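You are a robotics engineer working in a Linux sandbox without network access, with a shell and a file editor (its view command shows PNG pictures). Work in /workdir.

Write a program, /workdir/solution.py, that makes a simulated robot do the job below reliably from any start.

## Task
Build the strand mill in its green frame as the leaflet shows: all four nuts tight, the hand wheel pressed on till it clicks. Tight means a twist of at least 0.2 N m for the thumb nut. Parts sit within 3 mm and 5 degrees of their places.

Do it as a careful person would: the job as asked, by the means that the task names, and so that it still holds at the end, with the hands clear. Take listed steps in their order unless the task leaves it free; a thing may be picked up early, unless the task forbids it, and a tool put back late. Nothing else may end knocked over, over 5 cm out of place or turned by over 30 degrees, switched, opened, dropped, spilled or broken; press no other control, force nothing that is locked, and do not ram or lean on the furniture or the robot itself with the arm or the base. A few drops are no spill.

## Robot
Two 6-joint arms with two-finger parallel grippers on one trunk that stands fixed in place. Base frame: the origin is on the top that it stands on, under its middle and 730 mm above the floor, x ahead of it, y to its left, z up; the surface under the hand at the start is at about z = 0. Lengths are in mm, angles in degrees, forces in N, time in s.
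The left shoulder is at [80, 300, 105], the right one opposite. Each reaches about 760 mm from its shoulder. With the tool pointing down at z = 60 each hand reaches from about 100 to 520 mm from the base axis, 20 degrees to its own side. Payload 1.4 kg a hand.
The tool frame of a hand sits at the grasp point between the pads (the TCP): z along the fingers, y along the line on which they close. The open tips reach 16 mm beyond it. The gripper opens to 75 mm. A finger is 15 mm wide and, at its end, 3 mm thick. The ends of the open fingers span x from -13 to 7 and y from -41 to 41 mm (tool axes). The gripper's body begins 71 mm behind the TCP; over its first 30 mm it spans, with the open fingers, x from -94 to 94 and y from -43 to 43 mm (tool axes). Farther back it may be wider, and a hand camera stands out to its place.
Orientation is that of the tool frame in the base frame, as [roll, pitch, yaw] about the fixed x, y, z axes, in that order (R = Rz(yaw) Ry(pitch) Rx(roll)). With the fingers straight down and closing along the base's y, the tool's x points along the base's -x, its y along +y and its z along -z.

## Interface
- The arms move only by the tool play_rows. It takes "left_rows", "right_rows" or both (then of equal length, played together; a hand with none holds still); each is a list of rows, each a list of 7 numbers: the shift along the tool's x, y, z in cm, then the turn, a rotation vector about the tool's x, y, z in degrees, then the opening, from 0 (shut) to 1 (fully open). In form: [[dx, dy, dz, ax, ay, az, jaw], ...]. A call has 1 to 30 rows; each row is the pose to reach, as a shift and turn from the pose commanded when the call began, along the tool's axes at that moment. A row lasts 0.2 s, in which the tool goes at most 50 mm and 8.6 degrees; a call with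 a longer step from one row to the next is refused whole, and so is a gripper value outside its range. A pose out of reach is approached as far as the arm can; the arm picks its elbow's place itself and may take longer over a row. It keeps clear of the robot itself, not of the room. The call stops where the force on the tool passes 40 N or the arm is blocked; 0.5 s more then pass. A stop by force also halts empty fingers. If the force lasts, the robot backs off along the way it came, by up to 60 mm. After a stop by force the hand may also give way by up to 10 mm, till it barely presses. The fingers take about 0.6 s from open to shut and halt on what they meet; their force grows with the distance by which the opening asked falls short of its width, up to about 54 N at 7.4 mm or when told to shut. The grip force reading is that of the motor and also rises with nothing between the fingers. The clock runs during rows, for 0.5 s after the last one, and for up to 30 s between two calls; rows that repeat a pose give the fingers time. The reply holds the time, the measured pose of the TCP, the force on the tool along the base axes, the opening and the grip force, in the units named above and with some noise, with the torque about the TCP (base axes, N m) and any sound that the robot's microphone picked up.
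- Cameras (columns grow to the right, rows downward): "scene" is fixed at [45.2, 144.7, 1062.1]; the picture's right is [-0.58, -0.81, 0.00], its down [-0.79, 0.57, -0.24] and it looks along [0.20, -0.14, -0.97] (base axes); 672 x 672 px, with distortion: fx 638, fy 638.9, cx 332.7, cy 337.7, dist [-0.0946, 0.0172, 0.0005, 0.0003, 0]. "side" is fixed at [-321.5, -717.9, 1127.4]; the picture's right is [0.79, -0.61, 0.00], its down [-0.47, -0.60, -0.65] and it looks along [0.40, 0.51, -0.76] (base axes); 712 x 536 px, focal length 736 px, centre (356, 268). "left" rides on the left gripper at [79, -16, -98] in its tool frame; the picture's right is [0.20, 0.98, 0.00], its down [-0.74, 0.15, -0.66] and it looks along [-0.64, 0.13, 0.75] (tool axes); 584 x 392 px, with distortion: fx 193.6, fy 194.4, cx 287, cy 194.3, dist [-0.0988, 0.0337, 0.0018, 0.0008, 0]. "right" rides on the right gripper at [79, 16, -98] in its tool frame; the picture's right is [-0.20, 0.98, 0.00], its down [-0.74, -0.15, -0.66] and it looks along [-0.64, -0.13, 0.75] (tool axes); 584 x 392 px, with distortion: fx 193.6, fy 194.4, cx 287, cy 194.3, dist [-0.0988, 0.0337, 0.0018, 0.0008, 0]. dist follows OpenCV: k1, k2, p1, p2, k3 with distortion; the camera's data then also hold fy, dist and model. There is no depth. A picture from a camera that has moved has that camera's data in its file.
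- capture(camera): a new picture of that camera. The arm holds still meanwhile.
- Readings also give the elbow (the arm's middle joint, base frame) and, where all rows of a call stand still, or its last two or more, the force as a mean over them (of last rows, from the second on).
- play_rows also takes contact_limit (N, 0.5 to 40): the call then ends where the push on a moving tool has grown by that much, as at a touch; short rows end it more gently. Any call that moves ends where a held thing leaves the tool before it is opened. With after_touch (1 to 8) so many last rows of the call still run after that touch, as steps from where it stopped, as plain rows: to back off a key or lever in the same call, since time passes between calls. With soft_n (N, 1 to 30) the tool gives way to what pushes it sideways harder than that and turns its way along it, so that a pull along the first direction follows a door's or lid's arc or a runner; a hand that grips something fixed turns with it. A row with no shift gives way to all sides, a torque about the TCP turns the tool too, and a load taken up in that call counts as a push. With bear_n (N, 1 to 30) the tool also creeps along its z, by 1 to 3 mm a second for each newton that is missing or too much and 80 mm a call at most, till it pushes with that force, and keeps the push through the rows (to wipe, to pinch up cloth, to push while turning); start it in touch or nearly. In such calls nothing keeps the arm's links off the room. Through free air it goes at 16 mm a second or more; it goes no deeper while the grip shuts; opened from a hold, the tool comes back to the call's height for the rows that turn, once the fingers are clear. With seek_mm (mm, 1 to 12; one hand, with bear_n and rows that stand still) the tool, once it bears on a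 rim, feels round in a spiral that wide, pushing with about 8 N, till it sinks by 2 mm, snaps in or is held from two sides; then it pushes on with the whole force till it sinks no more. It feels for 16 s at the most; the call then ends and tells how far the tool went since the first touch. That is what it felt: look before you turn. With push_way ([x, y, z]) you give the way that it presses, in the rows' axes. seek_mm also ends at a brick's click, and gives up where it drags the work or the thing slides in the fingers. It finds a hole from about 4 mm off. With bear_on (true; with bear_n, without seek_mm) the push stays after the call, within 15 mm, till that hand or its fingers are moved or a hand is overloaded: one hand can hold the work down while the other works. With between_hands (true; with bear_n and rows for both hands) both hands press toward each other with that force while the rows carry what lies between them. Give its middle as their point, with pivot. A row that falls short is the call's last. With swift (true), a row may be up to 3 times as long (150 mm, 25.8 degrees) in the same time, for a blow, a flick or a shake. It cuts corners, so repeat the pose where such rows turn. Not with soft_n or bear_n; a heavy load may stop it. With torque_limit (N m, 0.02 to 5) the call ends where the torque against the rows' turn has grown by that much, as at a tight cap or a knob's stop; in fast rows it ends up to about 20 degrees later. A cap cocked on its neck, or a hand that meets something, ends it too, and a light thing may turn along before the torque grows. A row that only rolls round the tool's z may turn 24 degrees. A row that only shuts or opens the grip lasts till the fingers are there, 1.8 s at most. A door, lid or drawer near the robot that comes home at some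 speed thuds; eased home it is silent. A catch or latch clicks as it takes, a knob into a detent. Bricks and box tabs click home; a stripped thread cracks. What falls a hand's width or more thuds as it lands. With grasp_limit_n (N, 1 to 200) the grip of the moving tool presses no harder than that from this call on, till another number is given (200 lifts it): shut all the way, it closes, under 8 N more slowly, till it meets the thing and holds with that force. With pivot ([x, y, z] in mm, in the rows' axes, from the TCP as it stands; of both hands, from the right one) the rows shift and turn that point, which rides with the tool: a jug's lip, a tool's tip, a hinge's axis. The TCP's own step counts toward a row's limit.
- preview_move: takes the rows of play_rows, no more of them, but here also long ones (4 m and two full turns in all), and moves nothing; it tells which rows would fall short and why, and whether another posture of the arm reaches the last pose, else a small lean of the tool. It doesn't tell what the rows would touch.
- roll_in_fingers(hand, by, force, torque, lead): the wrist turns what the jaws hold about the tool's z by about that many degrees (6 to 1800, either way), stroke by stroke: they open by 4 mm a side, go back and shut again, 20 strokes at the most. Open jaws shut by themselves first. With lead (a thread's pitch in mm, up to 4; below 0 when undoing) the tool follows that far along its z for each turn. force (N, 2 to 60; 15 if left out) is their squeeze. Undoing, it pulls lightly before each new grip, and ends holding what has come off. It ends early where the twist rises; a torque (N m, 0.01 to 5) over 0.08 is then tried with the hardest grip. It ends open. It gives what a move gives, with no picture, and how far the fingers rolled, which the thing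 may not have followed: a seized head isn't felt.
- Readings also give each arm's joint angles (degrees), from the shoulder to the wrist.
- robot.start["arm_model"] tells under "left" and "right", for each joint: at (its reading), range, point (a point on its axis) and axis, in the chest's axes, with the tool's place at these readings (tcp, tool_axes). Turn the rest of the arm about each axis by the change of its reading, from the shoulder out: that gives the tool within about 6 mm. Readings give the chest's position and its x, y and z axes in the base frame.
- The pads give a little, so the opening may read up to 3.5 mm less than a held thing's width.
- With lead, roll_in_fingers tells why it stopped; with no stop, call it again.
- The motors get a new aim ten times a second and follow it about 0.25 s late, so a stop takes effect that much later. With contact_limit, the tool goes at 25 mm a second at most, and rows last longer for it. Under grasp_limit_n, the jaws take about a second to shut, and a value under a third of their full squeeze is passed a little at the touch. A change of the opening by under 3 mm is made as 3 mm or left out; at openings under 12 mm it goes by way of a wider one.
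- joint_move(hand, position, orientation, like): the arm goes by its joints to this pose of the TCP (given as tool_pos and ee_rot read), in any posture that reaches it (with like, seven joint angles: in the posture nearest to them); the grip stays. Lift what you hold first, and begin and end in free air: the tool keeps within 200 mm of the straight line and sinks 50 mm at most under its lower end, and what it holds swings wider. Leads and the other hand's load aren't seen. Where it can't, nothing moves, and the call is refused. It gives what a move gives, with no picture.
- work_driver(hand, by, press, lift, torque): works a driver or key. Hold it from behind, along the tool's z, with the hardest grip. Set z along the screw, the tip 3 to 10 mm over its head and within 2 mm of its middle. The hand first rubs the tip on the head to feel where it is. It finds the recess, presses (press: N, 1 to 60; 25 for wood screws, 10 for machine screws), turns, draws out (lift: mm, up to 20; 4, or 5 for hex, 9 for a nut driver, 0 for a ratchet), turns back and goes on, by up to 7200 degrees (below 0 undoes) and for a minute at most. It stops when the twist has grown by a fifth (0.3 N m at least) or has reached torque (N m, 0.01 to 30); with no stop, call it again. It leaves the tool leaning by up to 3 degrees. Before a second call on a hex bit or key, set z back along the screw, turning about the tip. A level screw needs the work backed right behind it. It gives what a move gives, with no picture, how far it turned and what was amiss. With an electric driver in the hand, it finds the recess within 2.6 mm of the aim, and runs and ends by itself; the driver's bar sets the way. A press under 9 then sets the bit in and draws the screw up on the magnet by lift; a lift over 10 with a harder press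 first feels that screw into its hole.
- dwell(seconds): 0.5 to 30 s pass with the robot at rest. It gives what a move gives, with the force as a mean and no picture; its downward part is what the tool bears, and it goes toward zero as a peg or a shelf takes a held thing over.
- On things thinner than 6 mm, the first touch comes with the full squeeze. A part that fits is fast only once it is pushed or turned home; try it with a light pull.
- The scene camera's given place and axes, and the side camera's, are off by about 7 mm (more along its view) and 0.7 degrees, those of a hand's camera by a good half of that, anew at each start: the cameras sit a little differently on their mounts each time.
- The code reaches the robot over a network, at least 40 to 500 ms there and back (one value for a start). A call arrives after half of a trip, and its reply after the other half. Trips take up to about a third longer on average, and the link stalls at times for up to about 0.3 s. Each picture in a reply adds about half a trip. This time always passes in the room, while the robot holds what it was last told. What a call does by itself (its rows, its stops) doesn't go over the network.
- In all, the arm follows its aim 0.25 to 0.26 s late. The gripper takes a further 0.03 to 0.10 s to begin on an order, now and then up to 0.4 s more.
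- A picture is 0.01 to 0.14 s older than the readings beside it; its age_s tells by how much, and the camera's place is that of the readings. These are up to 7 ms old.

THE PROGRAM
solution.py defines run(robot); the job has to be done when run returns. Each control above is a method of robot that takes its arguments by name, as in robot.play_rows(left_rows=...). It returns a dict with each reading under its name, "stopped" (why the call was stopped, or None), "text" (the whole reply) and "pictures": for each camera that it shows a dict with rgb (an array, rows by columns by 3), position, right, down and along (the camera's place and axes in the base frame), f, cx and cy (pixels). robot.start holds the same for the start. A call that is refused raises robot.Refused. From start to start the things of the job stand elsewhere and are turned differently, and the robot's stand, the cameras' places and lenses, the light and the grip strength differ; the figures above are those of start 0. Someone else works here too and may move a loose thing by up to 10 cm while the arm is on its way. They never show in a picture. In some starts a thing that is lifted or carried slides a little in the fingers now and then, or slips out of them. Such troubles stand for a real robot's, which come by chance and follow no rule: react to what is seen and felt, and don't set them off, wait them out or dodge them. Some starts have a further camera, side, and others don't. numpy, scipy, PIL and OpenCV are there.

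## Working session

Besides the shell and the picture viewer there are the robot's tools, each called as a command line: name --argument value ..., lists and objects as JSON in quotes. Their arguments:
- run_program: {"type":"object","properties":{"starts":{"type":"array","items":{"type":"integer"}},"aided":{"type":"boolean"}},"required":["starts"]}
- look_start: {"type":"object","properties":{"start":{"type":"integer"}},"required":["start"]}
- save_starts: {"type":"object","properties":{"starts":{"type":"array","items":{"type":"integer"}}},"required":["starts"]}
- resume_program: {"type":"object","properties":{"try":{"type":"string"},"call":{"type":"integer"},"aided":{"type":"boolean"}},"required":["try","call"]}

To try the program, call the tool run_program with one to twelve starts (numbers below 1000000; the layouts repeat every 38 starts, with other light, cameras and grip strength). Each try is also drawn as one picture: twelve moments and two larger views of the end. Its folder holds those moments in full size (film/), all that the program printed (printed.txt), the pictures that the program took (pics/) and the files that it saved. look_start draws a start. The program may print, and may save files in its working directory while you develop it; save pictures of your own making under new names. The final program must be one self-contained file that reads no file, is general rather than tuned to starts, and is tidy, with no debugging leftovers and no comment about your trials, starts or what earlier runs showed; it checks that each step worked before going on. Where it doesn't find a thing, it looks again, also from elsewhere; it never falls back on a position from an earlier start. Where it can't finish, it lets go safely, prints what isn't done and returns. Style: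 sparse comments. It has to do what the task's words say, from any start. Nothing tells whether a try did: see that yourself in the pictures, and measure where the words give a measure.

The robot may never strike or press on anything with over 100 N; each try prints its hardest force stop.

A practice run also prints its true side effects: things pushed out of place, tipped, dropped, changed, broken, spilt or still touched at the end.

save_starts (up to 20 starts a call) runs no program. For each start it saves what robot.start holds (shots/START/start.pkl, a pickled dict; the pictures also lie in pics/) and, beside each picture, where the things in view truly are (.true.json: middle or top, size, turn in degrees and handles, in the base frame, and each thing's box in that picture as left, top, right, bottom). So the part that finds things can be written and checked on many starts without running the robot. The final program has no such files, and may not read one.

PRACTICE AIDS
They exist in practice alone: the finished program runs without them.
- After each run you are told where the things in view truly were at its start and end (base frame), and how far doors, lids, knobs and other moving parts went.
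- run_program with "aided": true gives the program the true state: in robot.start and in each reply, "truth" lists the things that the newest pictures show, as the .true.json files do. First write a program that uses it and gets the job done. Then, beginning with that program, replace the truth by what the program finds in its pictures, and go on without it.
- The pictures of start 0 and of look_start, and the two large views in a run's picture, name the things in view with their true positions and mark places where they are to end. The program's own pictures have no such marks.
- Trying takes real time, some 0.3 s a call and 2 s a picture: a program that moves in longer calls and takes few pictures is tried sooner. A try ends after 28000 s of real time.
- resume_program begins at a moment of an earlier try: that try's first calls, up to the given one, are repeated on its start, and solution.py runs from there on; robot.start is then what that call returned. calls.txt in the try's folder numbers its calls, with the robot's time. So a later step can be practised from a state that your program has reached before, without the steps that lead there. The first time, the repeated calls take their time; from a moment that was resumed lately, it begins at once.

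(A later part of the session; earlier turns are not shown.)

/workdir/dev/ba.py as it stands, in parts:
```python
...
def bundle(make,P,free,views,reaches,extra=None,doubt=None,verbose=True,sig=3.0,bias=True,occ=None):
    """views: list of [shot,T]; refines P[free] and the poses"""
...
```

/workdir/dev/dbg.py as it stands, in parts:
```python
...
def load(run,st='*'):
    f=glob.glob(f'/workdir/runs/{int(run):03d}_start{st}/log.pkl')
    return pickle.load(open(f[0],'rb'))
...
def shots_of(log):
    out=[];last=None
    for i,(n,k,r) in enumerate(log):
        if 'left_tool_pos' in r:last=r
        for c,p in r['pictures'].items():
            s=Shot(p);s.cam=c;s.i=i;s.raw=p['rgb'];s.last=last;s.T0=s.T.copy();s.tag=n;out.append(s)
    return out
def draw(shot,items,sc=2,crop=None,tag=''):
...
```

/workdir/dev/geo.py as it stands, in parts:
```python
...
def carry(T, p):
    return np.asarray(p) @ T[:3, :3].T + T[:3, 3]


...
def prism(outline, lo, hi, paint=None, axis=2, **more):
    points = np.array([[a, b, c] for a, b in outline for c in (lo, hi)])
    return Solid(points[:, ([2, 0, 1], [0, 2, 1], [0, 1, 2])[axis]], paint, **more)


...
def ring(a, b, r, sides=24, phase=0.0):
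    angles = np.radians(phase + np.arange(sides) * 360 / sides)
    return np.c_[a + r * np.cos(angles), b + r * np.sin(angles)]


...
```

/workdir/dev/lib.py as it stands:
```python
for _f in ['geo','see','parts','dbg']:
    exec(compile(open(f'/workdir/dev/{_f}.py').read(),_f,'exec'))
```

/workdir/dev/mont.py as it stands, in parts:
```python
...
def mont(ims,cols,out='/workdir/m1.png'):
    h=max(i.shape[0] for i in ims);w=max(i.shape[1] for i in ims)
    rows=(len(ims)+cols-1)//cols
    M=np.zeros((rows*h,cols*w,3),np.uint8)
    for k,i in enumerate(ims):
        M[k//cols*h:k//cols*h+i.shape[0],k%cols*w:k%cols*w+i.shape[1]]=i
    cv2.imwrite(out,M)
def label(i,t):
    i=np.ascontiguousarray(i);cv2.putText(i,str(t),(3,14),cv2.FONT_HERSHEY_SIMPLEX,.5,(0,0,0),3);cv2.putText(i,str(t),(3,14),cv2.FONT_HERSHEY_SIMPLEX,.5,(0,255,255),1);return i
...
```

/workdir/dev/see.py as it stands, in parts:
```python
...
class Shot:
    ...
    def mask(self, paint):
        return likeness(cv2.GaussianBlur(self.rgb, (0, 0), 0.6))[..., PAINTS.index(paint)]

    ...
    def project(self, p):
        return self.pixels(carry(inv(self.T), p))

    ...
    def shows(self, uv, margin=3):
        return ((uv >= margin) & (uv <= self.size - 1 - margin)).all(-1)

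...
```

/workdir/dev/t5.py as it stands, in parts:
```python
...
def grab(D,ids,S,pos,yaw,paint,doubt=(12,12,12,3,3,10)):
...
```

```bash
cd /workdir; cat dev/t7.py dev/t8.py dev/t12.py; ls shots/0 shots/0/pics; cat shots/0/pics/*scene*.true.json
```

```text
from lib import *
import kin
from scipy.optimize import least_squares
out=pickle.load(open('cal.pkl','rb'))
M=flat(335,0)
def about(p,a,d):
    R=rot(a*d);return pose(p-R@p,R)
def prep(st,h):
    log=load(6,st);c=kin.Chain(log[0][2]['arm_model'][h],np.array([0,0,105.]))
    rows=[r for r in out[st] if r['h']==h and r['score']>.55];qp=None
    for r in rows:
        F,P,A=c.fk(r['q'],True);r['P'],r['A']=P,A;r['fkerr']=untwist(inv(F)@r['tool'])
        com=[((P[1]+P[2])/2,1.4),((P[2]+P[3])/2,1.0),(P[3]*.5+P[4]*.5,.45),(P[4]*.5+P[5]*.5,.4),(carry(F,(-44,0,-100)),.7)]
        r['tau']=np.array([sum(np.cross(x-P[j],[0,0,-9.81*m])@A[j] for x,m in com[max(j-1,0):])/1000 for j in range(6)])
        prev=[x[2] for x in log[:r['i']] if 'left_tool_pos' in x[2]][-2]
        r['dir']=np.sign(r['q']-np.array(prev[h+'_joint angles'])[[0,1,3,4,5,6]])
    return rows
def model(x,r,terms):
    p=dict(zip(terms,x.reshape(-1,6)));z=np.zeros(6)
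    d=p.get('off',z)+p.get('sag',z)*r['tau']+p.get('gain',z)*(r['q']-[0,10,100,60,90,0])/57.3+p.get('lash',z)*r['dir']+p.get('sin',z)*np.sin(np.radians(r['q']))+p.get('cos',z)*np.cos(np.radians(r['q']))
    T=twist(p.get('base',z)) if 'base' in p else np.eye(4)
    if 'mill' in p: T=M@twist(p['mill']*[1,1,0,0,0,1])@inv(M)
    for j in range(6):T=T@about(r['P'][j],r['A'][j],d[j])
    return T@r['tool']@twist(p.get('mount',z))@inv(r['tool'])@r['cam']
SIG=dict(off=3,sag=1,gain=2,lash=1,base=np.array([10,10,10,1,1,1]),mount=np.array([5,5,5,1,1,1]),sin=1,cos=1,mill=10)
def solve(rows,terms):
    for r in rows:
        r['L']=np.linalg.cholesky(inv(inv(r['info']+1e-3*np.eye(6))+np.diag([.1]*3+[.05]*3)**2)).T
    sg=np.concatenate([np.ones(6)*SIG[t] for t in terms])
    def err(x):return np.array([untwist(inv(r['T'])@inv(model(x,r,terms))@M) for r in rows])
    def f(x):return np.r_[np.concatenate([r['L']@e for r,e in zip(rows,err(x))]),x/sg]
    o=least_squares(f,np.zeros(6*len(terms)),loss='soft_l1',f_scale=3,max_nfev=12)
    E=np.array([untwist(inv(model(o.x,r,terms)@inv(r['cam'])@r['tool'])@M@inv(r['T'])@inv(r['cam'])@r['tool']) for r in rows])
    return o,E
if __name__=='__main__':
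  for st in (1,8,12):
    for h in('left','right'):
        rows=prep(st,h);print('==',st,h,len(rows),np.std([r['fkerr'] for r in rows],0))
        for terms in (['off','mount'],['off','mount','sag'],['off','mount','sag','lash'],['off','mount','sag','lash','gain','base']):
            o,E=solve(rows,terms)
            print(terms,'%.0f'%o.cost,1.48*np.median(np.abs(E),0))
            if len(terms)>=4:print('   ',*[f'{t}{v}' for t,v in zip(terms,o.x.reshape(-1,6))])
from t7 import *
def solve(rows,terms):
    for r in rows:
        r['L']=np.linalg.cholesky(inv(inv(r['info']+1e-3*np.eye(6))+np.diag([.1]*3+[.05]*3)**2)).T
    sg=np.concatenate([np.ones(6)*SIG[t] for t in terms])
    def f(x):return np.array([r['L']@untwist(inv(r['T'])@inv(model(x,r,terms))@M) for r in rows])
    x=np.zeros(len(sg));F=f(x)
    J=np.stack([(f(x+1e-3*e)-F)/1e-3 for e in np.eye(len(x))],-1)
    w=np.ones(len(rows))
    for it in range(8):
        A=(J*w[:,None,None]).reshape(-1,len(x));b=(F*w[:,None]).ravel()
        x=x-np.linalg.solve(A.T@A+np.diag(sg**-2.),A.T@b+x/sg**2);F=f(x)
        n=norm(F,axis=1);w=1/np.sqrt(1+(n/np.median(n)/2)**4)
    E=np.array([untwist(inv(model(x,r,terms)@inv(r['cam'])@r['tool'])@M@inv(r['T'])@inv(r['cam'])@r['tool']) for r in rows])
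    return x,np.median(n),E
if __name__=='__main__':
  for st in (1,8,12):
    for h in('left','right'):
        rows=prep(st,h);print('==',st,h)
        for terms in (['off','mount','base'],['off','mount','base','sag'],['off','mount','base','sag','lash'],['off','mount','base','sag','lash','gain'],['off','mount','base','sag','lash','sin','cos']):
            x,c,E=solve(rows,terms)
            print(terms[3:],'%.1f'%c,1.48*np.median(np.abs(E),0))
            if 'gain' in terms:print('   ',*[f'{t}{v}' for t,v in zip(terms,x.reshape(-1,6))])
from lib import *
import ba
def fingers(P,gap):
    k=P['k']
    y=lambda z:k*(15-z)/100
    lv=[[(P['f0'],0,P['z0']),(P['b0'],0,P['z0']),(P['f0']-1,P['t0'],P['z0']),(P['b0']+1,P['t0'],P['z0'])]]
    for i in '123':
        z=P['z'+i]
        lv.append([(P['f'+i],y(z),z),(P['b'+i],y(z),z),(P['o'+i],P['t'+i],z),(P['b'+i]+3,y(z)+3,z)])
    return [Solid([(x,s*(gap/2+y),z) for x,y,z in lv[i]+lv[i+1]],'finger') for s in(-1,1) for i in range(3)]
P=dict(k=2,f0=5,b0=-7,z0=15,t0=2.5,f1=6,b1=-22,z1=-3,o1=0,t1=7,f2=7,b2=-42,z2=-25,o2=0,t2=18,f3=8,b3=-80,z3=-52,o3=0,t3=31)
BODY=[box((-94,4),pm(60),(-101,-60),'finger')]
V=[];W=np.diag([1/4.**2]*3+[1/.4**2]*3)
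for f in sorted(glob.glob('../shots/*/start.pkl')):
    st=pickle.load(open(f,'rb'))
    for s in shots_of([('s',{},st)]):
        if s.cam not in('left','right'):continue
        T=inv(s.T)@readT(st,s.cam);F=fingers(P,75);s.nom=T
        D=adjoint(inv(T))@spread(4,.4)
        f=Fit(s,[(F,T),(BODY,T)],0,D,(16,10,6,4,3))
        s.Tn=f.T;V.append([s,f.T,T,inv(D@D.T)])
print(len(V))
free=['f0','b0','z0','t0','f1','b1','t1','f2','b2','t2','f3','b3','t3','o1','o2','o3','k']
P=ba.bundle(lambda P:fingers(P,75),P,free,V,(4,3,3,2,2,2),occ=lambda s:[(BODY,s.Tn)],sig=1.0,bias=False)
E=np.array([untwist(inv(v[1])@v[2]@twist(np.zeros(6))) for v in V]);C=np.array([np.r_[inv(v[1])[:3,3]-inv(v[2])[:3,3]] for v in V])
for h in('left','right'):
    m=[v[0].cam==h for v in V];print(h,C[m].mean(0),C[m].std(0),E[m].mean(0)[3:],E[m].std(0)[3:])
ims=[draw(v[0],[(v[0].o,v[1])],2)[260:640,220:920] for v in V[:4]]
for g,T,gap in pickle.load(open('grip.pkl','rb'))[:4]:
    F=fingers(P,gap);g.raw=(255*(g.raw/255.)**.5).astype(np.uint8);ims.append(draw(g,[(Outline(g,[(F,T)],0),T)],4,crop=380))
mont(ims,2);pickle.dump(P,open('fing.pkl','wb'))
shots/0:
pics
start.pkl

shots/0/pics:
000_left.json
000_left.png
000_left.true.json
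000_right.json
000_right.png
000_right.true.json
000_scene.json
000_scene.png
000_scene.true.json
000_side.json
000_side.png
000_side.true.json
{"time_s": 0.0, "things": [{"name": "brass bearing block", "centre": [187.0, 70.0, 13.0], "size": [19.0, 29.0, 26.0], "yaw": -85.0, "tilt": 0, "foot_top_z": [0.0, 26.0], "box": [313, 388, 334, 410]}, {"name": "black spacer block", "centre": [121.0, 129.0, 16.0], "size": [19.0, 29.0, 31.0], "yaw": -109.0, "tilt": 0, "foot_top_z": [0.0, 31.0], "box": [310, 442, 326, 464]}, {"name": "brass bearing block", "centre": [382.0, 41.0, 13.0], "size": [19.0, 29.0, 26.0], "yaw": -79.0, "tilt": 180, "foot_top_z": [0.0, 26.0], "box": [261, 287, 281, 309]}, {"name": "brass bearing block", "centre": [121.0, 46.0, 13.0], "size": [19.0, 29.0, 26.0], "yaw": 6.0, "tilt": 0, "foot_top_z": [0.0, 26.0], "box": [348, 412, 370, 433]}, {"name": "black spacer block", "centre": [95.0, -152.0, 16.0], "size": [19.0, 29.0, 31.0], "yaw": 145.0, "tilt": 0, "foot_top_z": [0.0, 31.0], "box": [453, 357, 474, 372]}, {"name": "brass bearing block", "centre": [285.0, 135.0, 13.0], "size": [19.0, 29.0, 26.0], "yaw": -94.0, "tilt": 180, "foot_top_z": [0.0, 26.0], "box": [248, 363, 268, 386]}, {"name": "steel roller", "centre": [253.0, 234.0, 25.0], "size": [30.0, 30.0, 135.0], "yaw": 0.0, "tilt": 90, "foot_top_z": [7.0, 43.0], "box": [185, 398, 253, 448]}, {"name": "red rubber roller", "centre": [317.0, 245.0, 25.0], "size": [30.0, 30.0, 114.0], "yaw": 0.0, "tilt": 90, "foot_top_z": [7.0, 43.0], "box": [160, 374, 221, 419]}, {"name": "clamp bar", "centre": [365.0, -246.0, 18.0], "size": [18.0, 76.0, 8.0], "yaw": -90.0, "tilt": 0, "foot_top_z": [14.0, 22.0], "box": [392, 195, 426, 233]}, {"name": "clamp bar", "centre": [365.0, -304.0, 18.0], "size": [18.0, 76.0, 8.0], "yaw":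 -90.0, "tilt": 0, "foot_top_z": [14.0, 22.0], "box": [417, 177, 451, 216]}, {"name": "blue strand guide", "centre": [335.0, -410.0, 46.0], "size": [40.0, 6.0, 82.0], "yaw": -90.0, "tilt": 0, "foot_top_z": [5.0, 87.0], "box": [480, 151, 509, 185]}, {"name": "thumb nut", "centre": [493.0, -278.0, 8.0], "size": [26.0, 26.0, 16.0], "yaw": 157.0, "tilt": 0, "foot_top_z": [0.0, 16.0], "box": [372, 147, 386, 162]}, {"name": "thumb nut", "centre": [406.0, -181.0, 8.0], "size": [26.0, 26.0, 16.0], "yaw": -20.0, "tilt": 0, "foot_top_z": [0.0, 16.0], "box": [358, 210, 373, 225]}, {"name": "thumb nut", "centre": [241.0, 37.0, 8.0], "size": [26.0, 26.0, 16.0], "yaw": 27.0, "tilt": 0, "foot_top_z": [0.0, 16.0], "box": [312, 353, 328, 370]}, {"name": "thumb nut", "centre": [132.0, -243.0, 8.0], "size": [26.0, 26.0, 16.0], "yaw": 78.0, "tilt": 0, "foot_top_z": [0.0, 16.0], "box": [482, 309, 498, 326]}, {"name": "wooden hand wheel", "centre": [228.0, -381.0, 16.0], "size": [54.0, 54.0, 32.0], "yaw": -35.0, "tilt": 0, "foot_top_z": [0.0, 32.0], "box": [501, 214, 530, 245]}]}
```

View /workdir/start0/pics/000_scene.png

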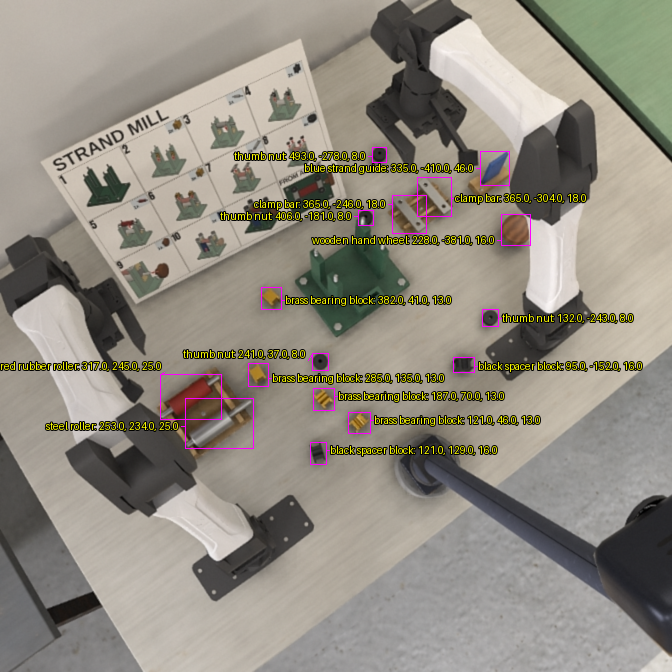

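View /workdir/start0/pics/000_side.png

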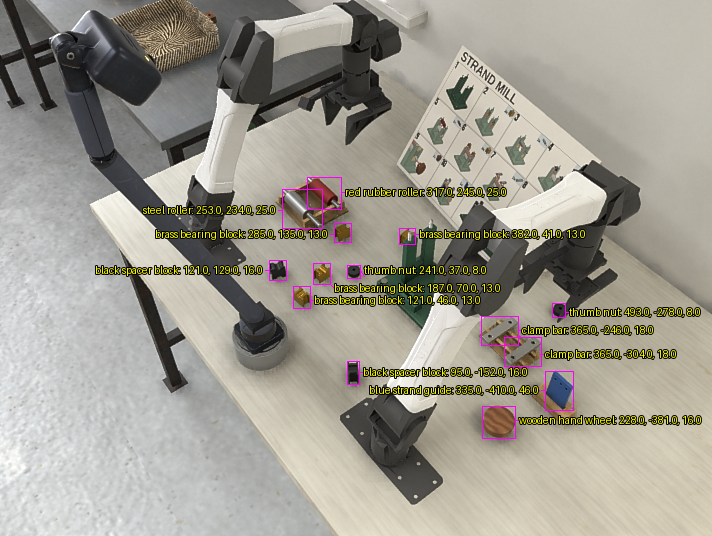

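```bash
cd /workdir/dev; cat > v1.py <<'E'
from lib import *
D={s.i:s for s in shots_of(load(5))}
print([(i,s.cam[0]) for i,s in D.items()])
ims=[]
for i in (65,69,73,77,103,107):
    s=D[i];ims.append(label(cv2.resize(s.raw[...,::-1],None,fx=1.6,fy=1.6,interpolation=cv2.INTER_CUBIC),i))
mont(ims,2)
log=load(5)
print([ (t['name'],t['centre'],t['yaw'],t['tilt']) for t in log[0][2]['truth']['scene']] if isinstance(log[0][2]['truth'],dict) else log[0][2]['truth'])
E
python3 v1.py | cut -c1-3000
```

```text
[(0, 's'), (5, 'l'), (9, 'l'), (13, 'l'), (17, 'l'), (21, 'l'), (25, 'l'), (29, 'l'), (33, 'l'), (37, 'l'), (41, 'l'), (45, 'l'), (49, 'l'), (53, 'l'), (57, 'l'), (61, 'l'), (65, 'l'), (69, 'l'), (73, 'l'), (77, 'l'), (83, 'r'), (87, 'r'), (91, 'r'), (95, 'r'), (99, 'r'), (103, 'r'), (107, 'r'), (111, 'r'), (115, 'r'), (119, 'r'), (123, 'r'), (127, 'r'), (131, 'r')]Traceback (most recent call last):
  File "/workdir/dev/v1.py", line 9, in <module>
    print([ (t['name'],t['centre'],t['yaw'],t['tilt']) for t in log[0][2]['truth']['scene']] if isinstance(log[0][2]['truth'],dict) else log[0][2]['truth'])
                                                                                                           ~~~~~~~~~^^^^^^^^^
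KeyError: 'truth'
```

View /workdir/m1.png

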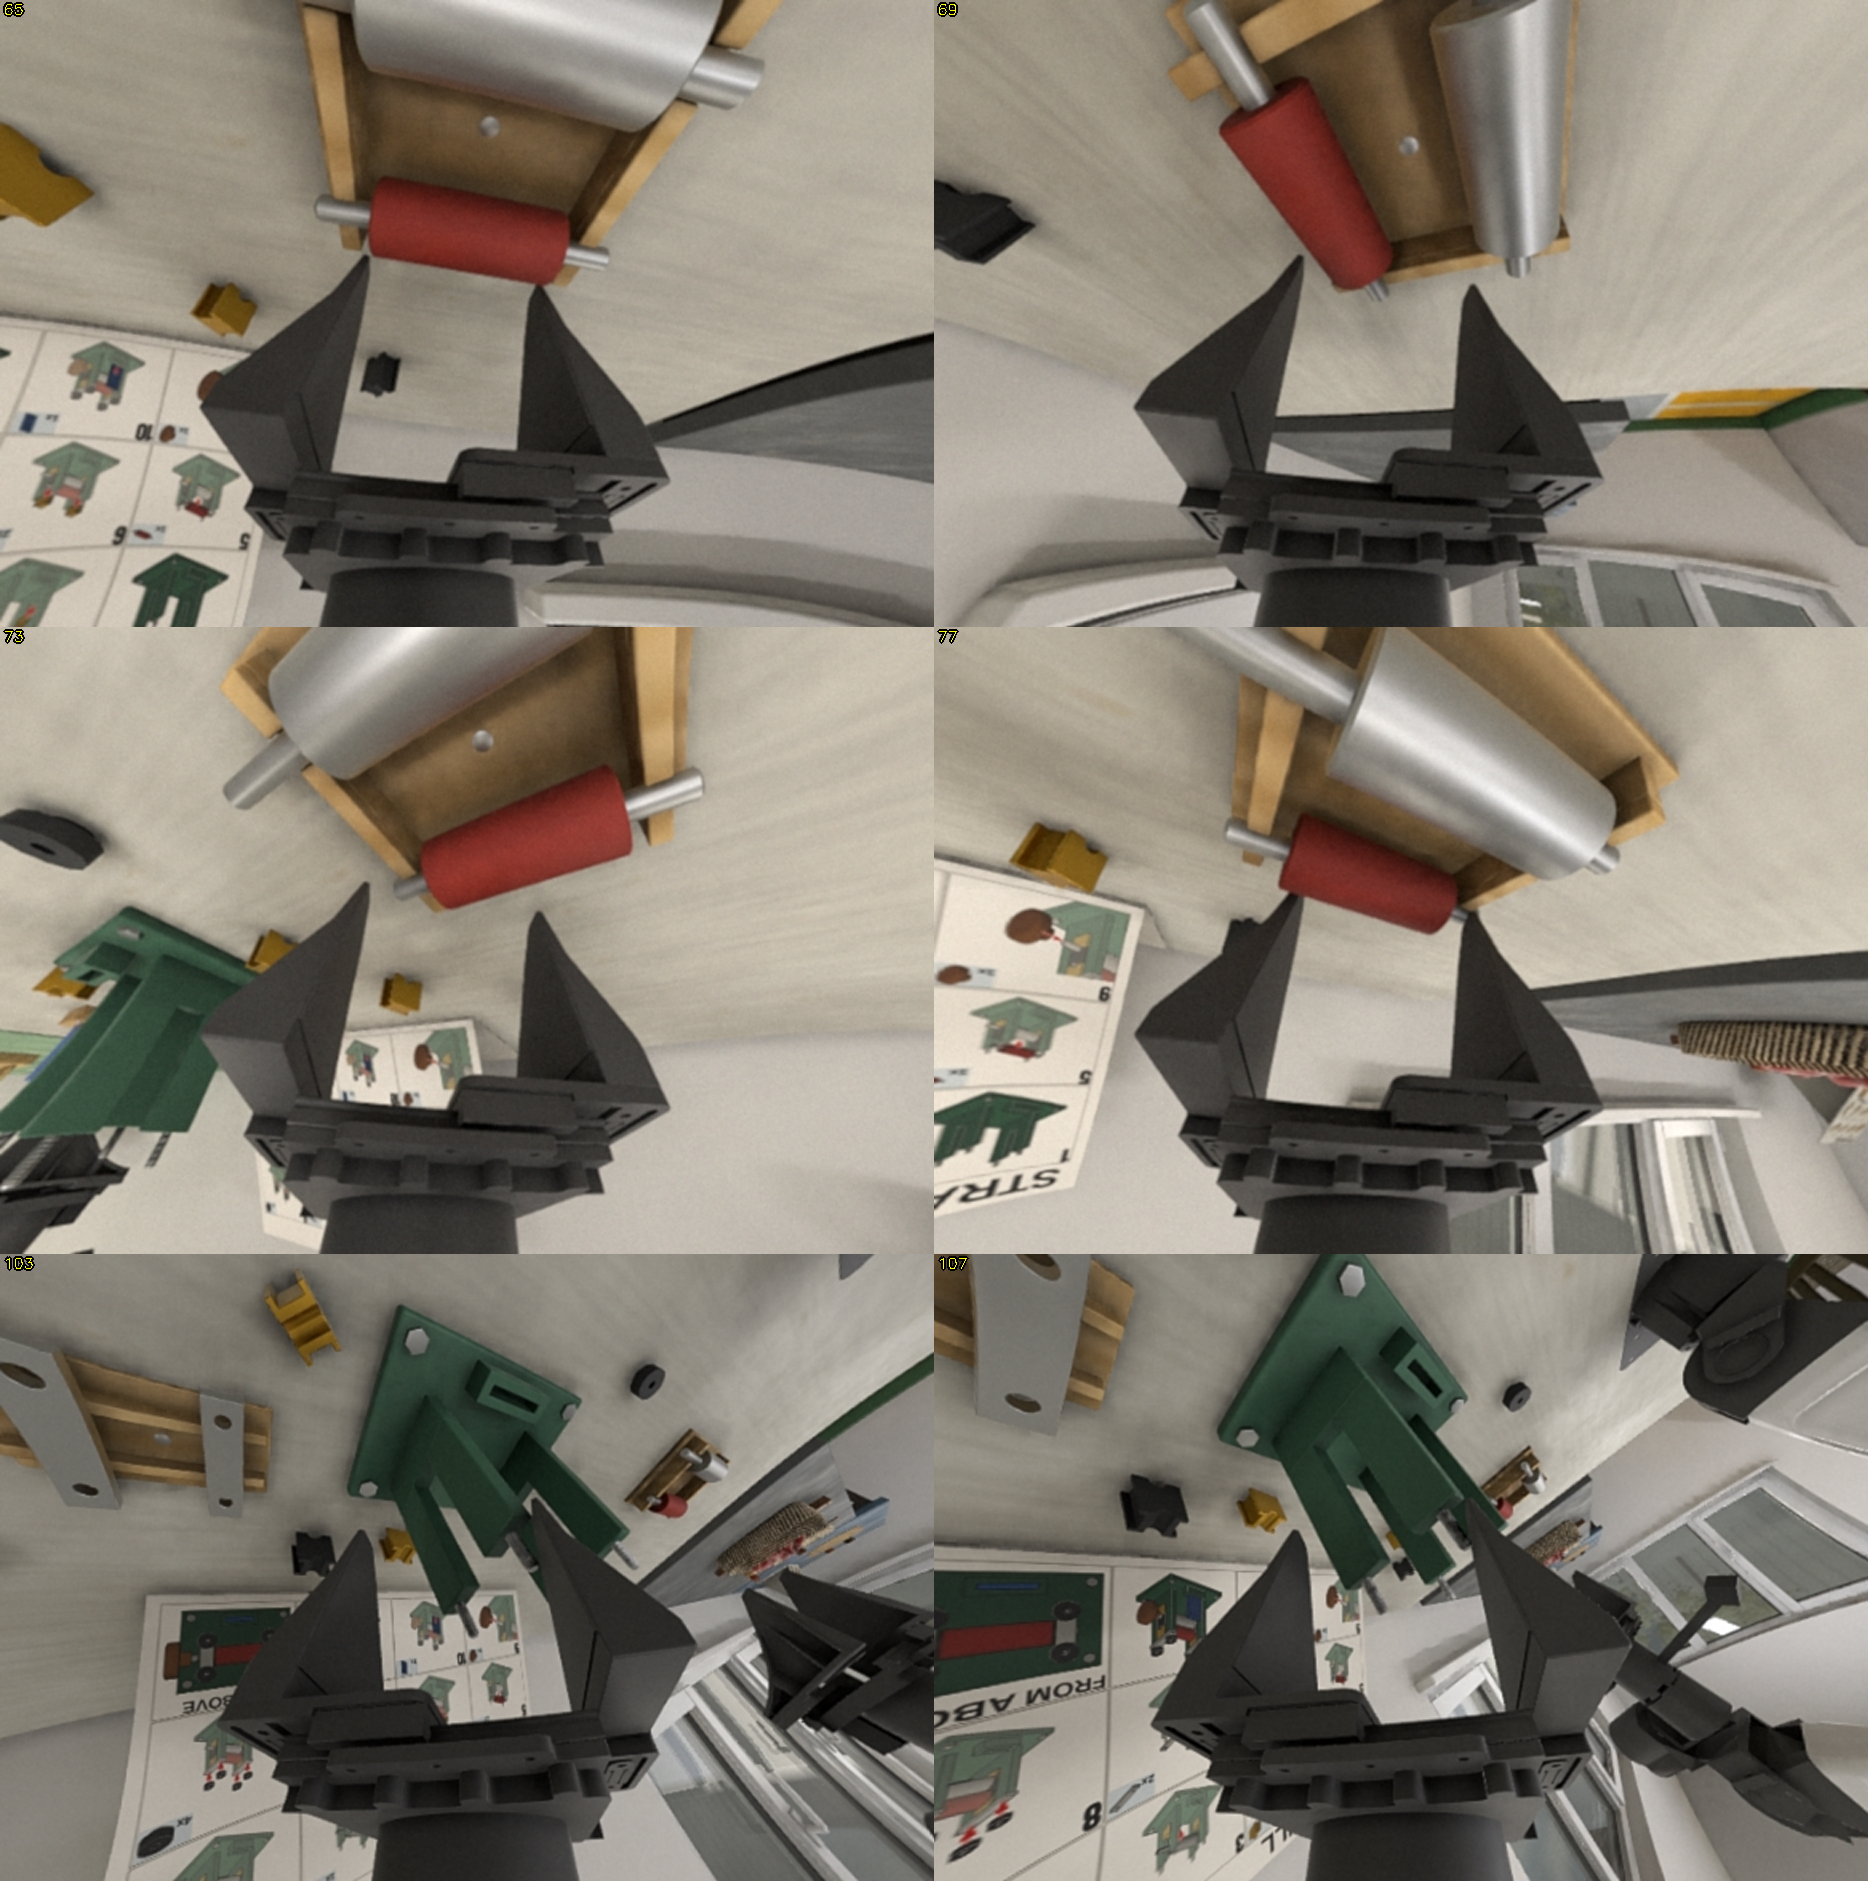

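```bash
cd /workdir/dev; cat > v1.py <<'E'
from lib import *
D={s.i:s for s in shots_of(load(5))}
ims=[]
for i in (111,115,119,123,127,131):
    s=D[i];ims.append(label(cv2.resize(s.raw[:260,100:480,::-1],None,fx=1.4,fy=1.4,interpolation=cv2.INTER_CUBIC),i))
mont(ims,3)
for t in json.load(open('../shots/4/pics/000_scene.true.json'))['things']: print(t['name'],t['centre'],t['yaw'],t['tilt'])
E
python3 v1.py | cut -c1-3000; ls ../runs ../runs/006*
```

```text
brass bearing block [283.0, -14.0, 13.0] 134.0 0
black spacer block [443.0, 13.0, 16.0] -7.0 0
brass bearing block [341.0, 252.0, 13.0] -84.0 180
brass bearing block [433.0, 88.0, 13.0] -9.0 0
black spacer block [502.0, 403.0, 16.0] -126.0 0
brass bearing block [432.0, 296.0, 13.0] -72.0 180
steel roller [253.0, 434.0, 25.0] 0.0 90
red rubber roller [317.0, 445.0, 25.0] 0.0 90
clamp bar [365.0, -46.0, 18.0] -90.0 0
clamp bar [365.0, -104.0, 18.0] -90.0 0
blue strand guide [335.0, -210.0, 46.0] -90.0 0
thumb nut [224.0, 245.0, 8.0] -168.0 0
thumb nut [207.0, -237.0, 8.0] 31.0 0
thumb nut [47.0, -150.0, 8.0] 86.0 0
thumb nut [462.0, -172.0, 8.0] -126.0 0
wooden hand wheel [477.0, -243.0, 16.0] 168.0 0
../runs:
003_start1
004_start4
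005_start4
006_start1
006_start12
006_start8
007_start1

../runs/006_start1:
calls.txt
film
film.png
log.pkl
pics
printed.txt
solution.py

../runs/006_start12:
calls.txt
film
film.png
log.pkl
pics
printed.txt
solution.py

../runs/006_start8:
calls.txt
film
film.png
log.pkl
pics
printed.txt
solution.py
```

View /workdir/m1.png

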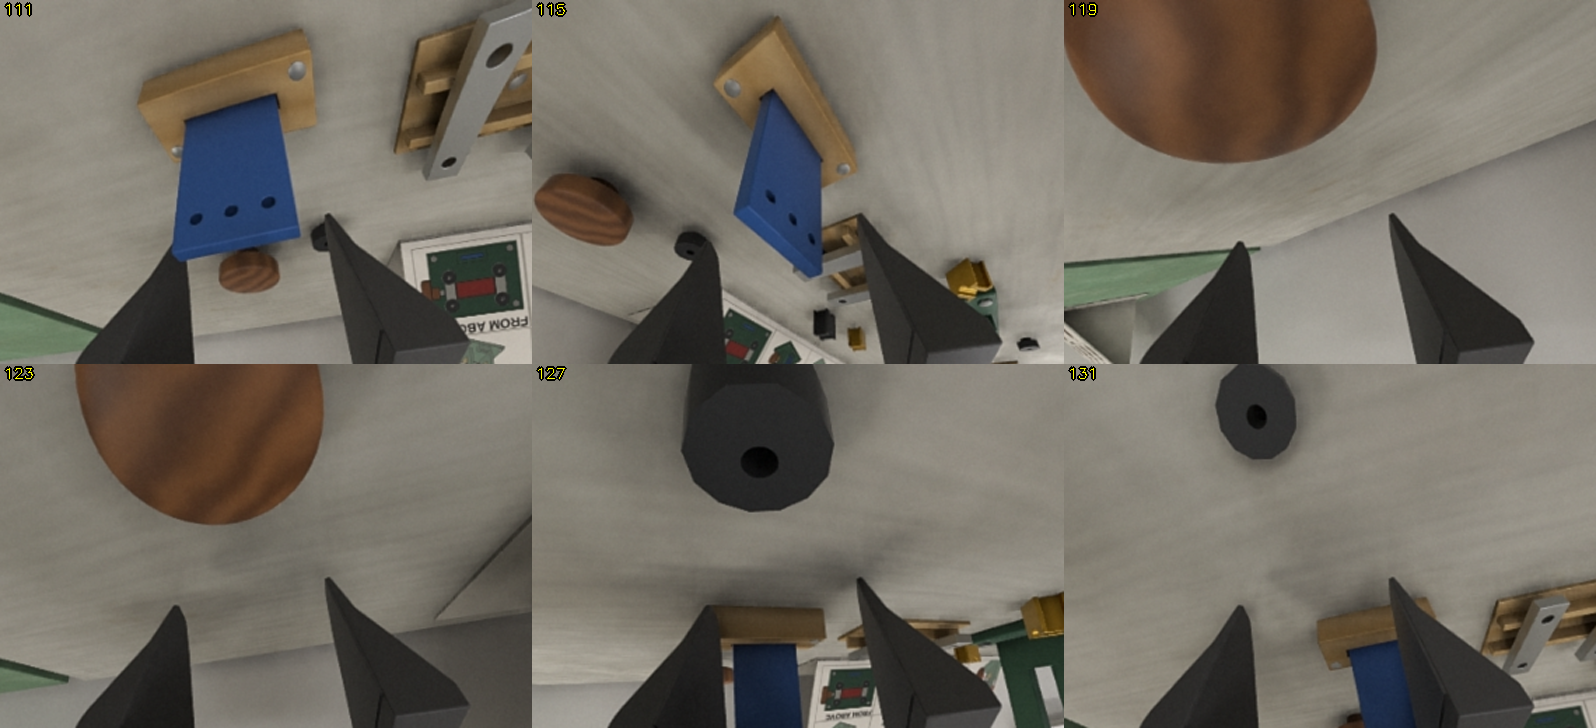

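```bash
cd /workdir/dev; cat > t13.py <<'E'
from lib import *
from ba import bundle
from t5 import grab
D={s.i:s for s in shots_of(load(5))}
def rod(x,z,r,a,b,paint,n=32): return prism(ring(x,z,r,n),a,b,paint,axis=1)
def cradle(P):
    S=[box(pm(P['bx']),pm(P['by']),(0,P['bz']),'wood')]
    for s in(-1,1):
        S.append(box(pm(P['rx']),(s*P['r0'],s*P['r1']),(P['bz'],P['rz']),'wood',cuts=[box((t*32-P['n'],t*32+P['n']),(s*P['r0'],s*P['r1']),(20,P['rz'])) for t in(-1,1)]))
    for x,paint,l in((-32,'steel',78.5),(32,'red',57)):
        S+=[rod(x,25,15,-P['hl'],P['hl'],paint),rod(x,25,P['sr'],-l,57,'steel')]
    return S
P=dict(bx=52,by=52,bz=4,rx=50,r0=42,r1=48,rz=28,n=5.5,hl=34,sr=5)
V=grab(D,[65,69,73,77],cradle(P),(285,445,0),0,'red')
P=bundle(cradle,P,list(P),V,(10,8,6,5,4,3,2,2))
mont([draw(s,[(s.o,T)],1.6)[:400,200:800] for s,T in V],2)
E
python3 t13.py
```

```text
65 0.37 [ 2.38 -1.86 -0.36  1.42 -0.03  1.2 ]
69 0.31 [ 4.05  3.18 -0.99  1.78  0.04  1.25]
73 0.32 [-0.54 -2.86  0.08  0.76  0.3   0.81]
77 0.21 [ 2.42 -0.02 -0.29 -0.22  0.41  0.81]
reach 10 mad 0.330 bias 0.44 1190
reach 8 mad 0.303 bias 0.50 1132
reach 6 mad 0.281 bias 0.48 1116
reach 5 mad 0.272 bias 0.47 1141
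reach 4 mad 0.262 bias 0.47 1148
reach 3 mad 0.255 bias 0.48 1120
reach 2 mad 0.239 bias 0.48 1072
reach 2 mad 0.236 bias 0.48 1066
bx=52.51(0.09) by=52.73(0.11) bz=6.12(0.17) rx=51.83(0.06) r0=42.17(0.05) r1=49.71(0.06) rz=25.85(0.08) n=5.93(0.08) hl=33.87(0.04) sr=4.96(0.03)
```

View /workdir/m1.png

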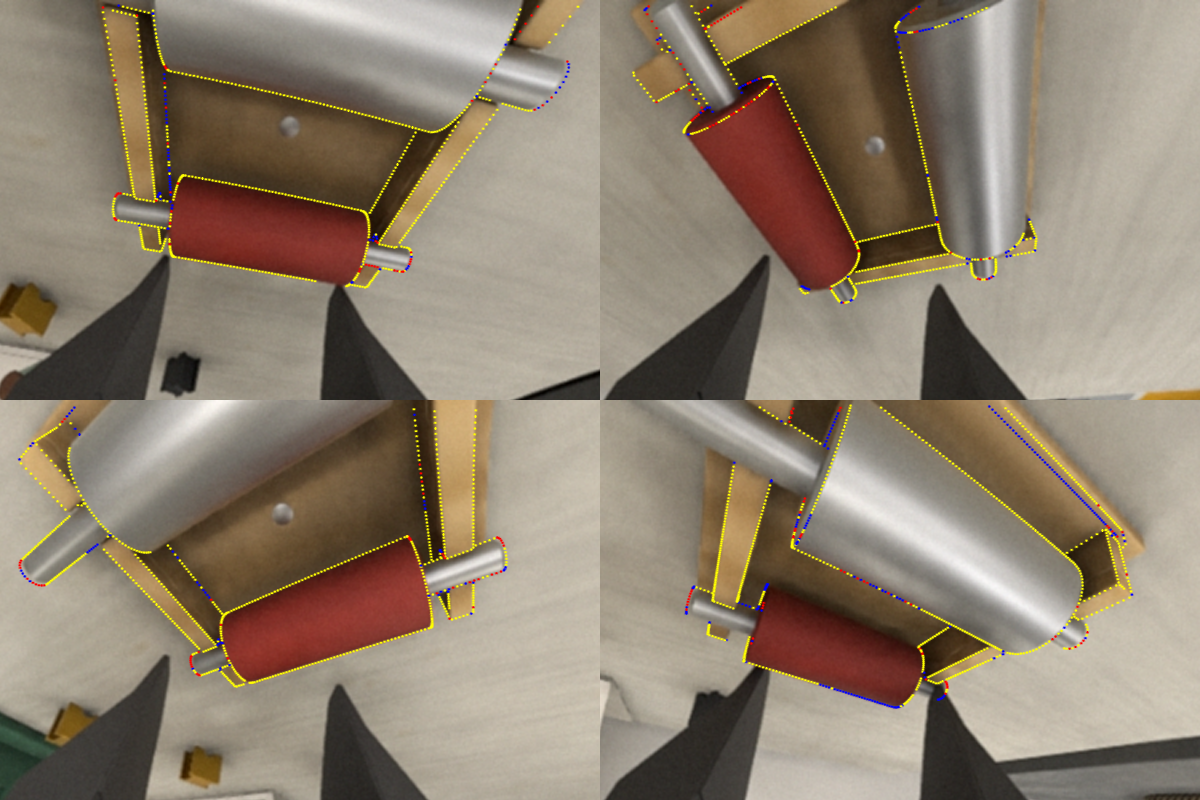

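```bash
cd /workdir/dev; cat > t13.py <<'E'
from lib import *
from ba import bundle
from t5 import grab
D={s.i:s for s in shots_of(load(5))}
def rod(x,z,r,a,b,paint,n=32,**k): return prism(ring(x,z,r,n),a,b,paint,axis=1,**k)
def cradle(P):
    S=[box(pm(P['bx']),pm(P['by']),(0,P['bz']),'wood')]
    for s in(-1,1):
        S.append(box(pm(P['rx']),(s*P['r0'],s*P['r1']),(P['bz'],P['rz']),'wood',cuts=[box((t*32-P['n'],t*32+P['n']),(s*P['r0'],s*P['r1']),(20,P['rz'])) for t in(-1,1)]))
    for x,paint,l in((-32,'steel',78.5),(32,'red',P['sl'])):
        S+=[rod(x,25,15,-P['hl'],P['hl'],paint),rod(x,25,P['sr'],-l,P['sl'],'steel')]
    return S
P=dict(bx=57,by=57,bz=4,rx=52,r0=42,r1=50,rz=26,n=5.9,hl=34,sr=5,sl=57)
V=grab(D,[65,69,73,77],cradle(P),(285,445,0),0,'red')
P=bundle(cradle,P,list(P),V,(6,5,4,3,2,2))
ims=[draw(s,[(s.o,T)],1.4,crop=380) for s,T in V[2:]]
def rack(P):
    S=[box(pm(P['bx']),pm(P['by']),(0,P['bz']),'wood')]
    for s in(-1,1):
        S.append(box((s*P['r0'],s*P['r1']),pm(P['ry']),(P['bz'],14),'wood'))
        S.append(box(pm(38),(s*29-9,s*29+9),(14,22),'steel',bevel=P['bev'],cuts=[prism(ring(t*26,s*29,P['hr'],20),14,22) for t in(-1,1)]))
    return S
P=dict(bx=28,by=50,bz=4,r0=12,r1=20,ry=48,hr=4,bev=.5)
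V=grab(D,[103,107,111,131],rack(P),(365,-75,0),0,'wood')
P=bundle(rack,P,list(P)[:-1],V,(10,8,6,5,4,3,2,2))
ims+=[draw(s,[(s.o,T)],2,crop=380) for s,T in V[:3]]
def stand(P):
    return [box(pm(P['bx']),pm(P['by']),(0,P['bz']),'wood',bevel=1),box(pm(3),pm(20),(5,87),'blue',bevel=.5,cuts=[prism(ring(y*P['hy'],P['hz'],P['hr'],16),-3,3,axis=0) for y in(-1,0,1)])]
P=dict(bx=16,by=36,bz=16,hy=12,hz=76,hr=2.2)
V=grab(D,[111,115,127,131],stand(P),(335,-210,0),0,'blue')
P=bundle(stand,P,list(P),V,(10,8,6,5,4,3,2,2))
ims+=[draw(s,[(s.o,T)],2,crop=380) for s,T in V[:3]]
mont(ims,4)
E
python3 t13.py | grep -v ^reach
```

```text
65 0.41 [ 2.3  -1.99 -0.36  1.24  0.1   1.14]
69 0.29 [ 4.15  3.52 -1.14  1.97 -0.14  1.21]
73 0.37 [-0.51 -2.84  0.02  0.85  0.26  0.85]
77 0.26 [ 2.59  0.65 -0.48  0.42  0.32  1.11]
bx=54.89(0.08) by=59.77(0.09) bz=6.06(0.15) rx=51.83(0.06) r0=42.15(0.05) r1=49.72(0.06) rz=25.84(0.08) n=5.92(0.09) hl=33.84(0.04) sr=4.97(0.03) sl=55.92(0.11)
103 0.36 [  6.69 -16.58  -2.01  -1.05   2.19   2.64]
107 0.32 [ 11.14 -13.93  -6.16   3.57   1.15   1.8 ]
111 0.49 [-12.48 -13.04 -11.2   -1.48   4.35   2.36]
131 0.44 [-18.34  -9.8   -7.99  -1.51   4.46   2.08]
bx=28.97(0.11) by=51.75(0.11) bz=4.63(0.16) r0=12.02(0.10) r1=17.93(0.12) ry=49.86(0.13) hr=3.87(0.07)
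111 0.54 [ -6.75 -14.5   -5.06  -1.62   4.57   2.03]
115 0.49 [  5.45 -10.96  -5.29  -0.14   3.25   3.07]
127 0.50 [  2.76  -8.26 -15.34  -1.87   3.19   3.27]
131 0.31 [-10.83  -8.06  -5.67  -4.2   10.37  -0.85]
bx=16.00(0.07) by=35.99(0.08) bz=19.71(0.14) hy=11.97(0.09) hz=76.04(0.09) hr=2.26(0.05)
```

View /workdir/m1.png

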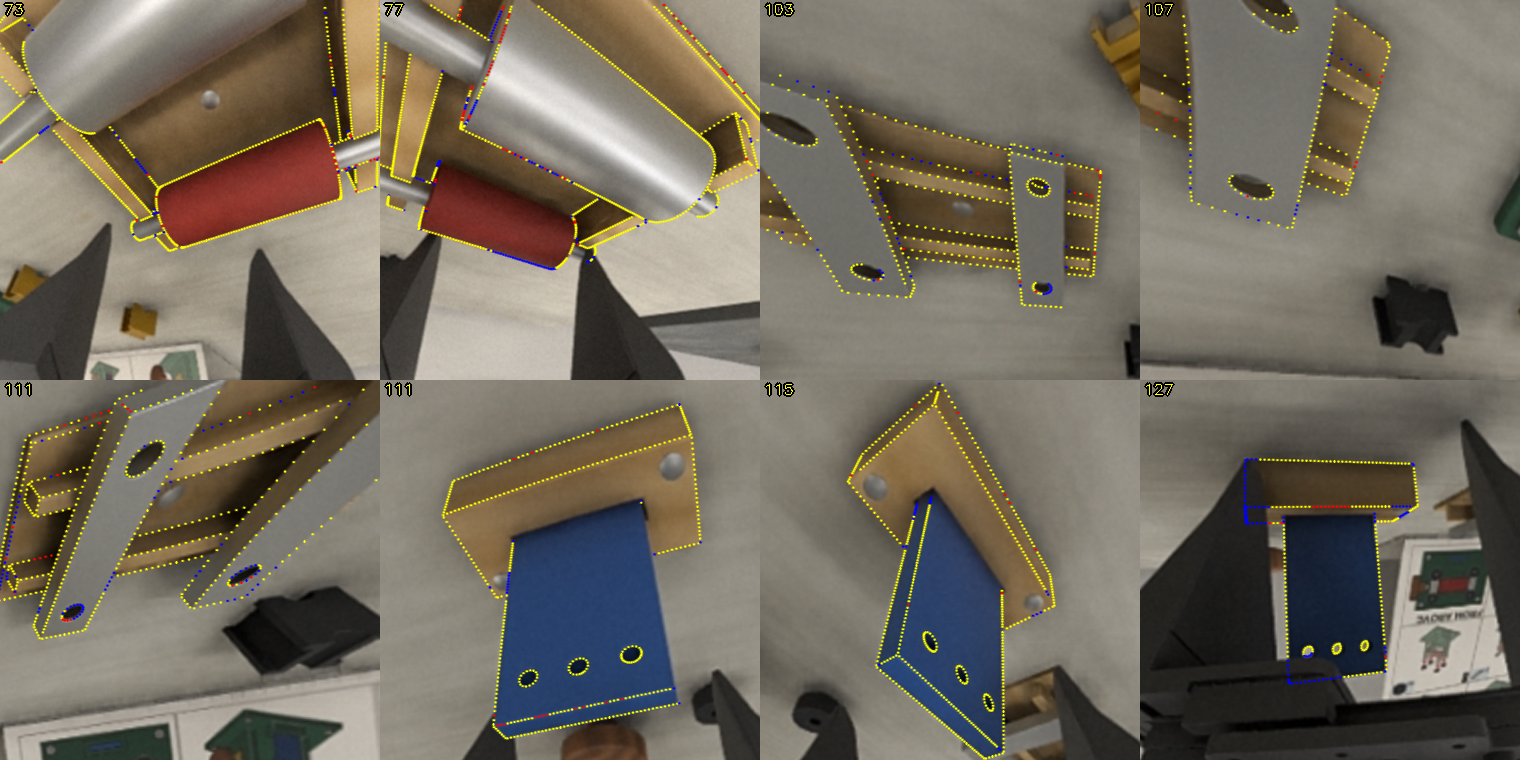

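```bash
cd /workdir/dev; cat > t14.py <<'E'
from lib import *
from ba import bundle
from t5 import grab
D={s.i:s for s in shots_of(load(5))}
def wheel(P):
    return [prism(ring(0,0,27,40),P['z'],32,'brown',bevel=P['bev']),prism(ring(0,0,P['r'],24),0,P['z'],'black')]
P=dict(z=18,r=12,bev=3)
ims=[]
for run,st in((5,4),(6,1),(6,8),(6,12),(7,1)):
    w=[t for t in json.load(open(f'../shots/{st}/pics/000_scene.true.json'))['things'] if 'wheel' in t['name']]
    if not w: continue
    c=np.array(w[0]['centre'])
    for s in shots_of(load(run,st)):
        if s.cam in('scene','side'):continue
        p=carry(inv(s.T),c);uv=s.project(c)
        el=np.degrees(np.arcsin((s.T[2,3]-c[2])/norm(p)))
        if p[2]>40 and s.shows(uv,20) and norm(p)<420 and el<35:
            x,y=uv.astype(int);r=int(55*194/p[2])+5
            im=s.raw[max(0,y-r):y+r,max(0,x-r):x+r,::-1]
            if s.mask('brown')[max(0,y-r):y+r,max(0,x-r):x+r].mean()>.08:
                ims.append(label(cv2.resize((255*(im/255.)**.7).astype(np.uint8),(240,240),interpolation=cv2.INTER_CUBIC),f'{run}/{st}/{s.i} e{el:.0f} d{norm(p):.0f}'))
print(len(ims));mont(ims[:18],6)
E
python3 t14.py | grep -v ^reach
```

```text
7
```

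View /workdir/m1.png

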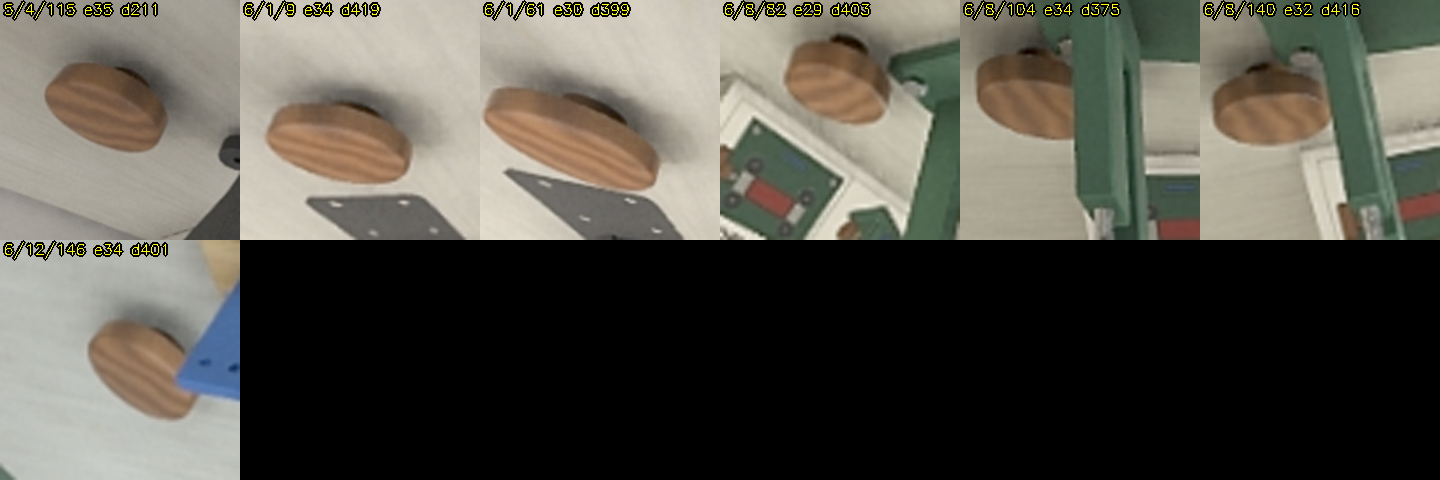

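```bash
cd /workdir/dev; cat > t14.py <<'E'
from lib import *
from ba import bundle
from t5 import grab
D={s.i:s for s in shots_of(load(5))}
def wheel(P):
    return [prism(ring(0,0,27,40),P['z'],32,'brown',bevel=P['bev']),prism(ring(0,0,P['r'],24),0,P['z'],'brown')]
P=dict(z=19,r=12,bev=1)
V=grab(D,[111,115],wheel(P),(477,-243,0),0,'brown',(15,15,15,2,2,.1))
D2={s.i:s for s in shots_of(load(6,1))}
c=[t for t in json.load(open(f'../shots/1/pics/000_scene.true.json'))['things'] if 'wheel' in t['name']][0]['centre']
V+=grab(D2,[9,61],wheel(P),(c[0],c[1],0),0,'brown',(15,15,15,2,2,.1))
V=[[s,T,T.copy(),np.diag([.001]*3+[1]*3)] for s,T in V]
P=bundle(wheel,P,['z','r'],V,(3,2,2,2),bias=False)
ims=[draw(v[0],[(v[0].o,v[1])],4,crop=300) for v in V]
def nut(P):
    return [prism(ring(0,0,P['R'],12),0,16,'black',cuts=[prism(ring(0,0,P['r'],16),0,16)])]
P=dict(R=13,r=3.3)
V=grab(D,[127,131],nut(P),(462,-172,0),-126,'black',(15,15,15,2,2,15))
V=[[s,T,T.copy(),np.diag([.001]*3+[1]*3)] for s,T in V]
P=bundle(nut,P,['r'],V,(3,2,2,2),bias=False)
for v in V: v[0].raw=(255*(v[0].raw/255.)**.5).astype(np.uint8)
ims+=[draw(v[0],[(v[0].o,v[1])],2.5,crop=300) for v in V]
mont(ims,6)
E
python3 t14.py | grep -v ^reach
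```

```text
111 0.35 [ -4.54  -8.99 -18.52  -1.59   2.36  -0.  ]
115 0.38 [  6.96  -5.62 -16.51  -0.38   1.97   0.  ]
9 0.52 [-6.96 -4.55  4.17 -1.63  0.01  0.  ]
61 0.39 [-5.36 -4.15  4.54 -1.3   0.29  0.  ]
z=18.02(0.26) r=9.49(0.26)
127 0.29 [-26.49 -53.66  31.11   0.15  -0.66   0.62]
131 0.13 [70.53 32.17 -4.68  0.03  0.09  1.38]
r=3.30(3.00)
```

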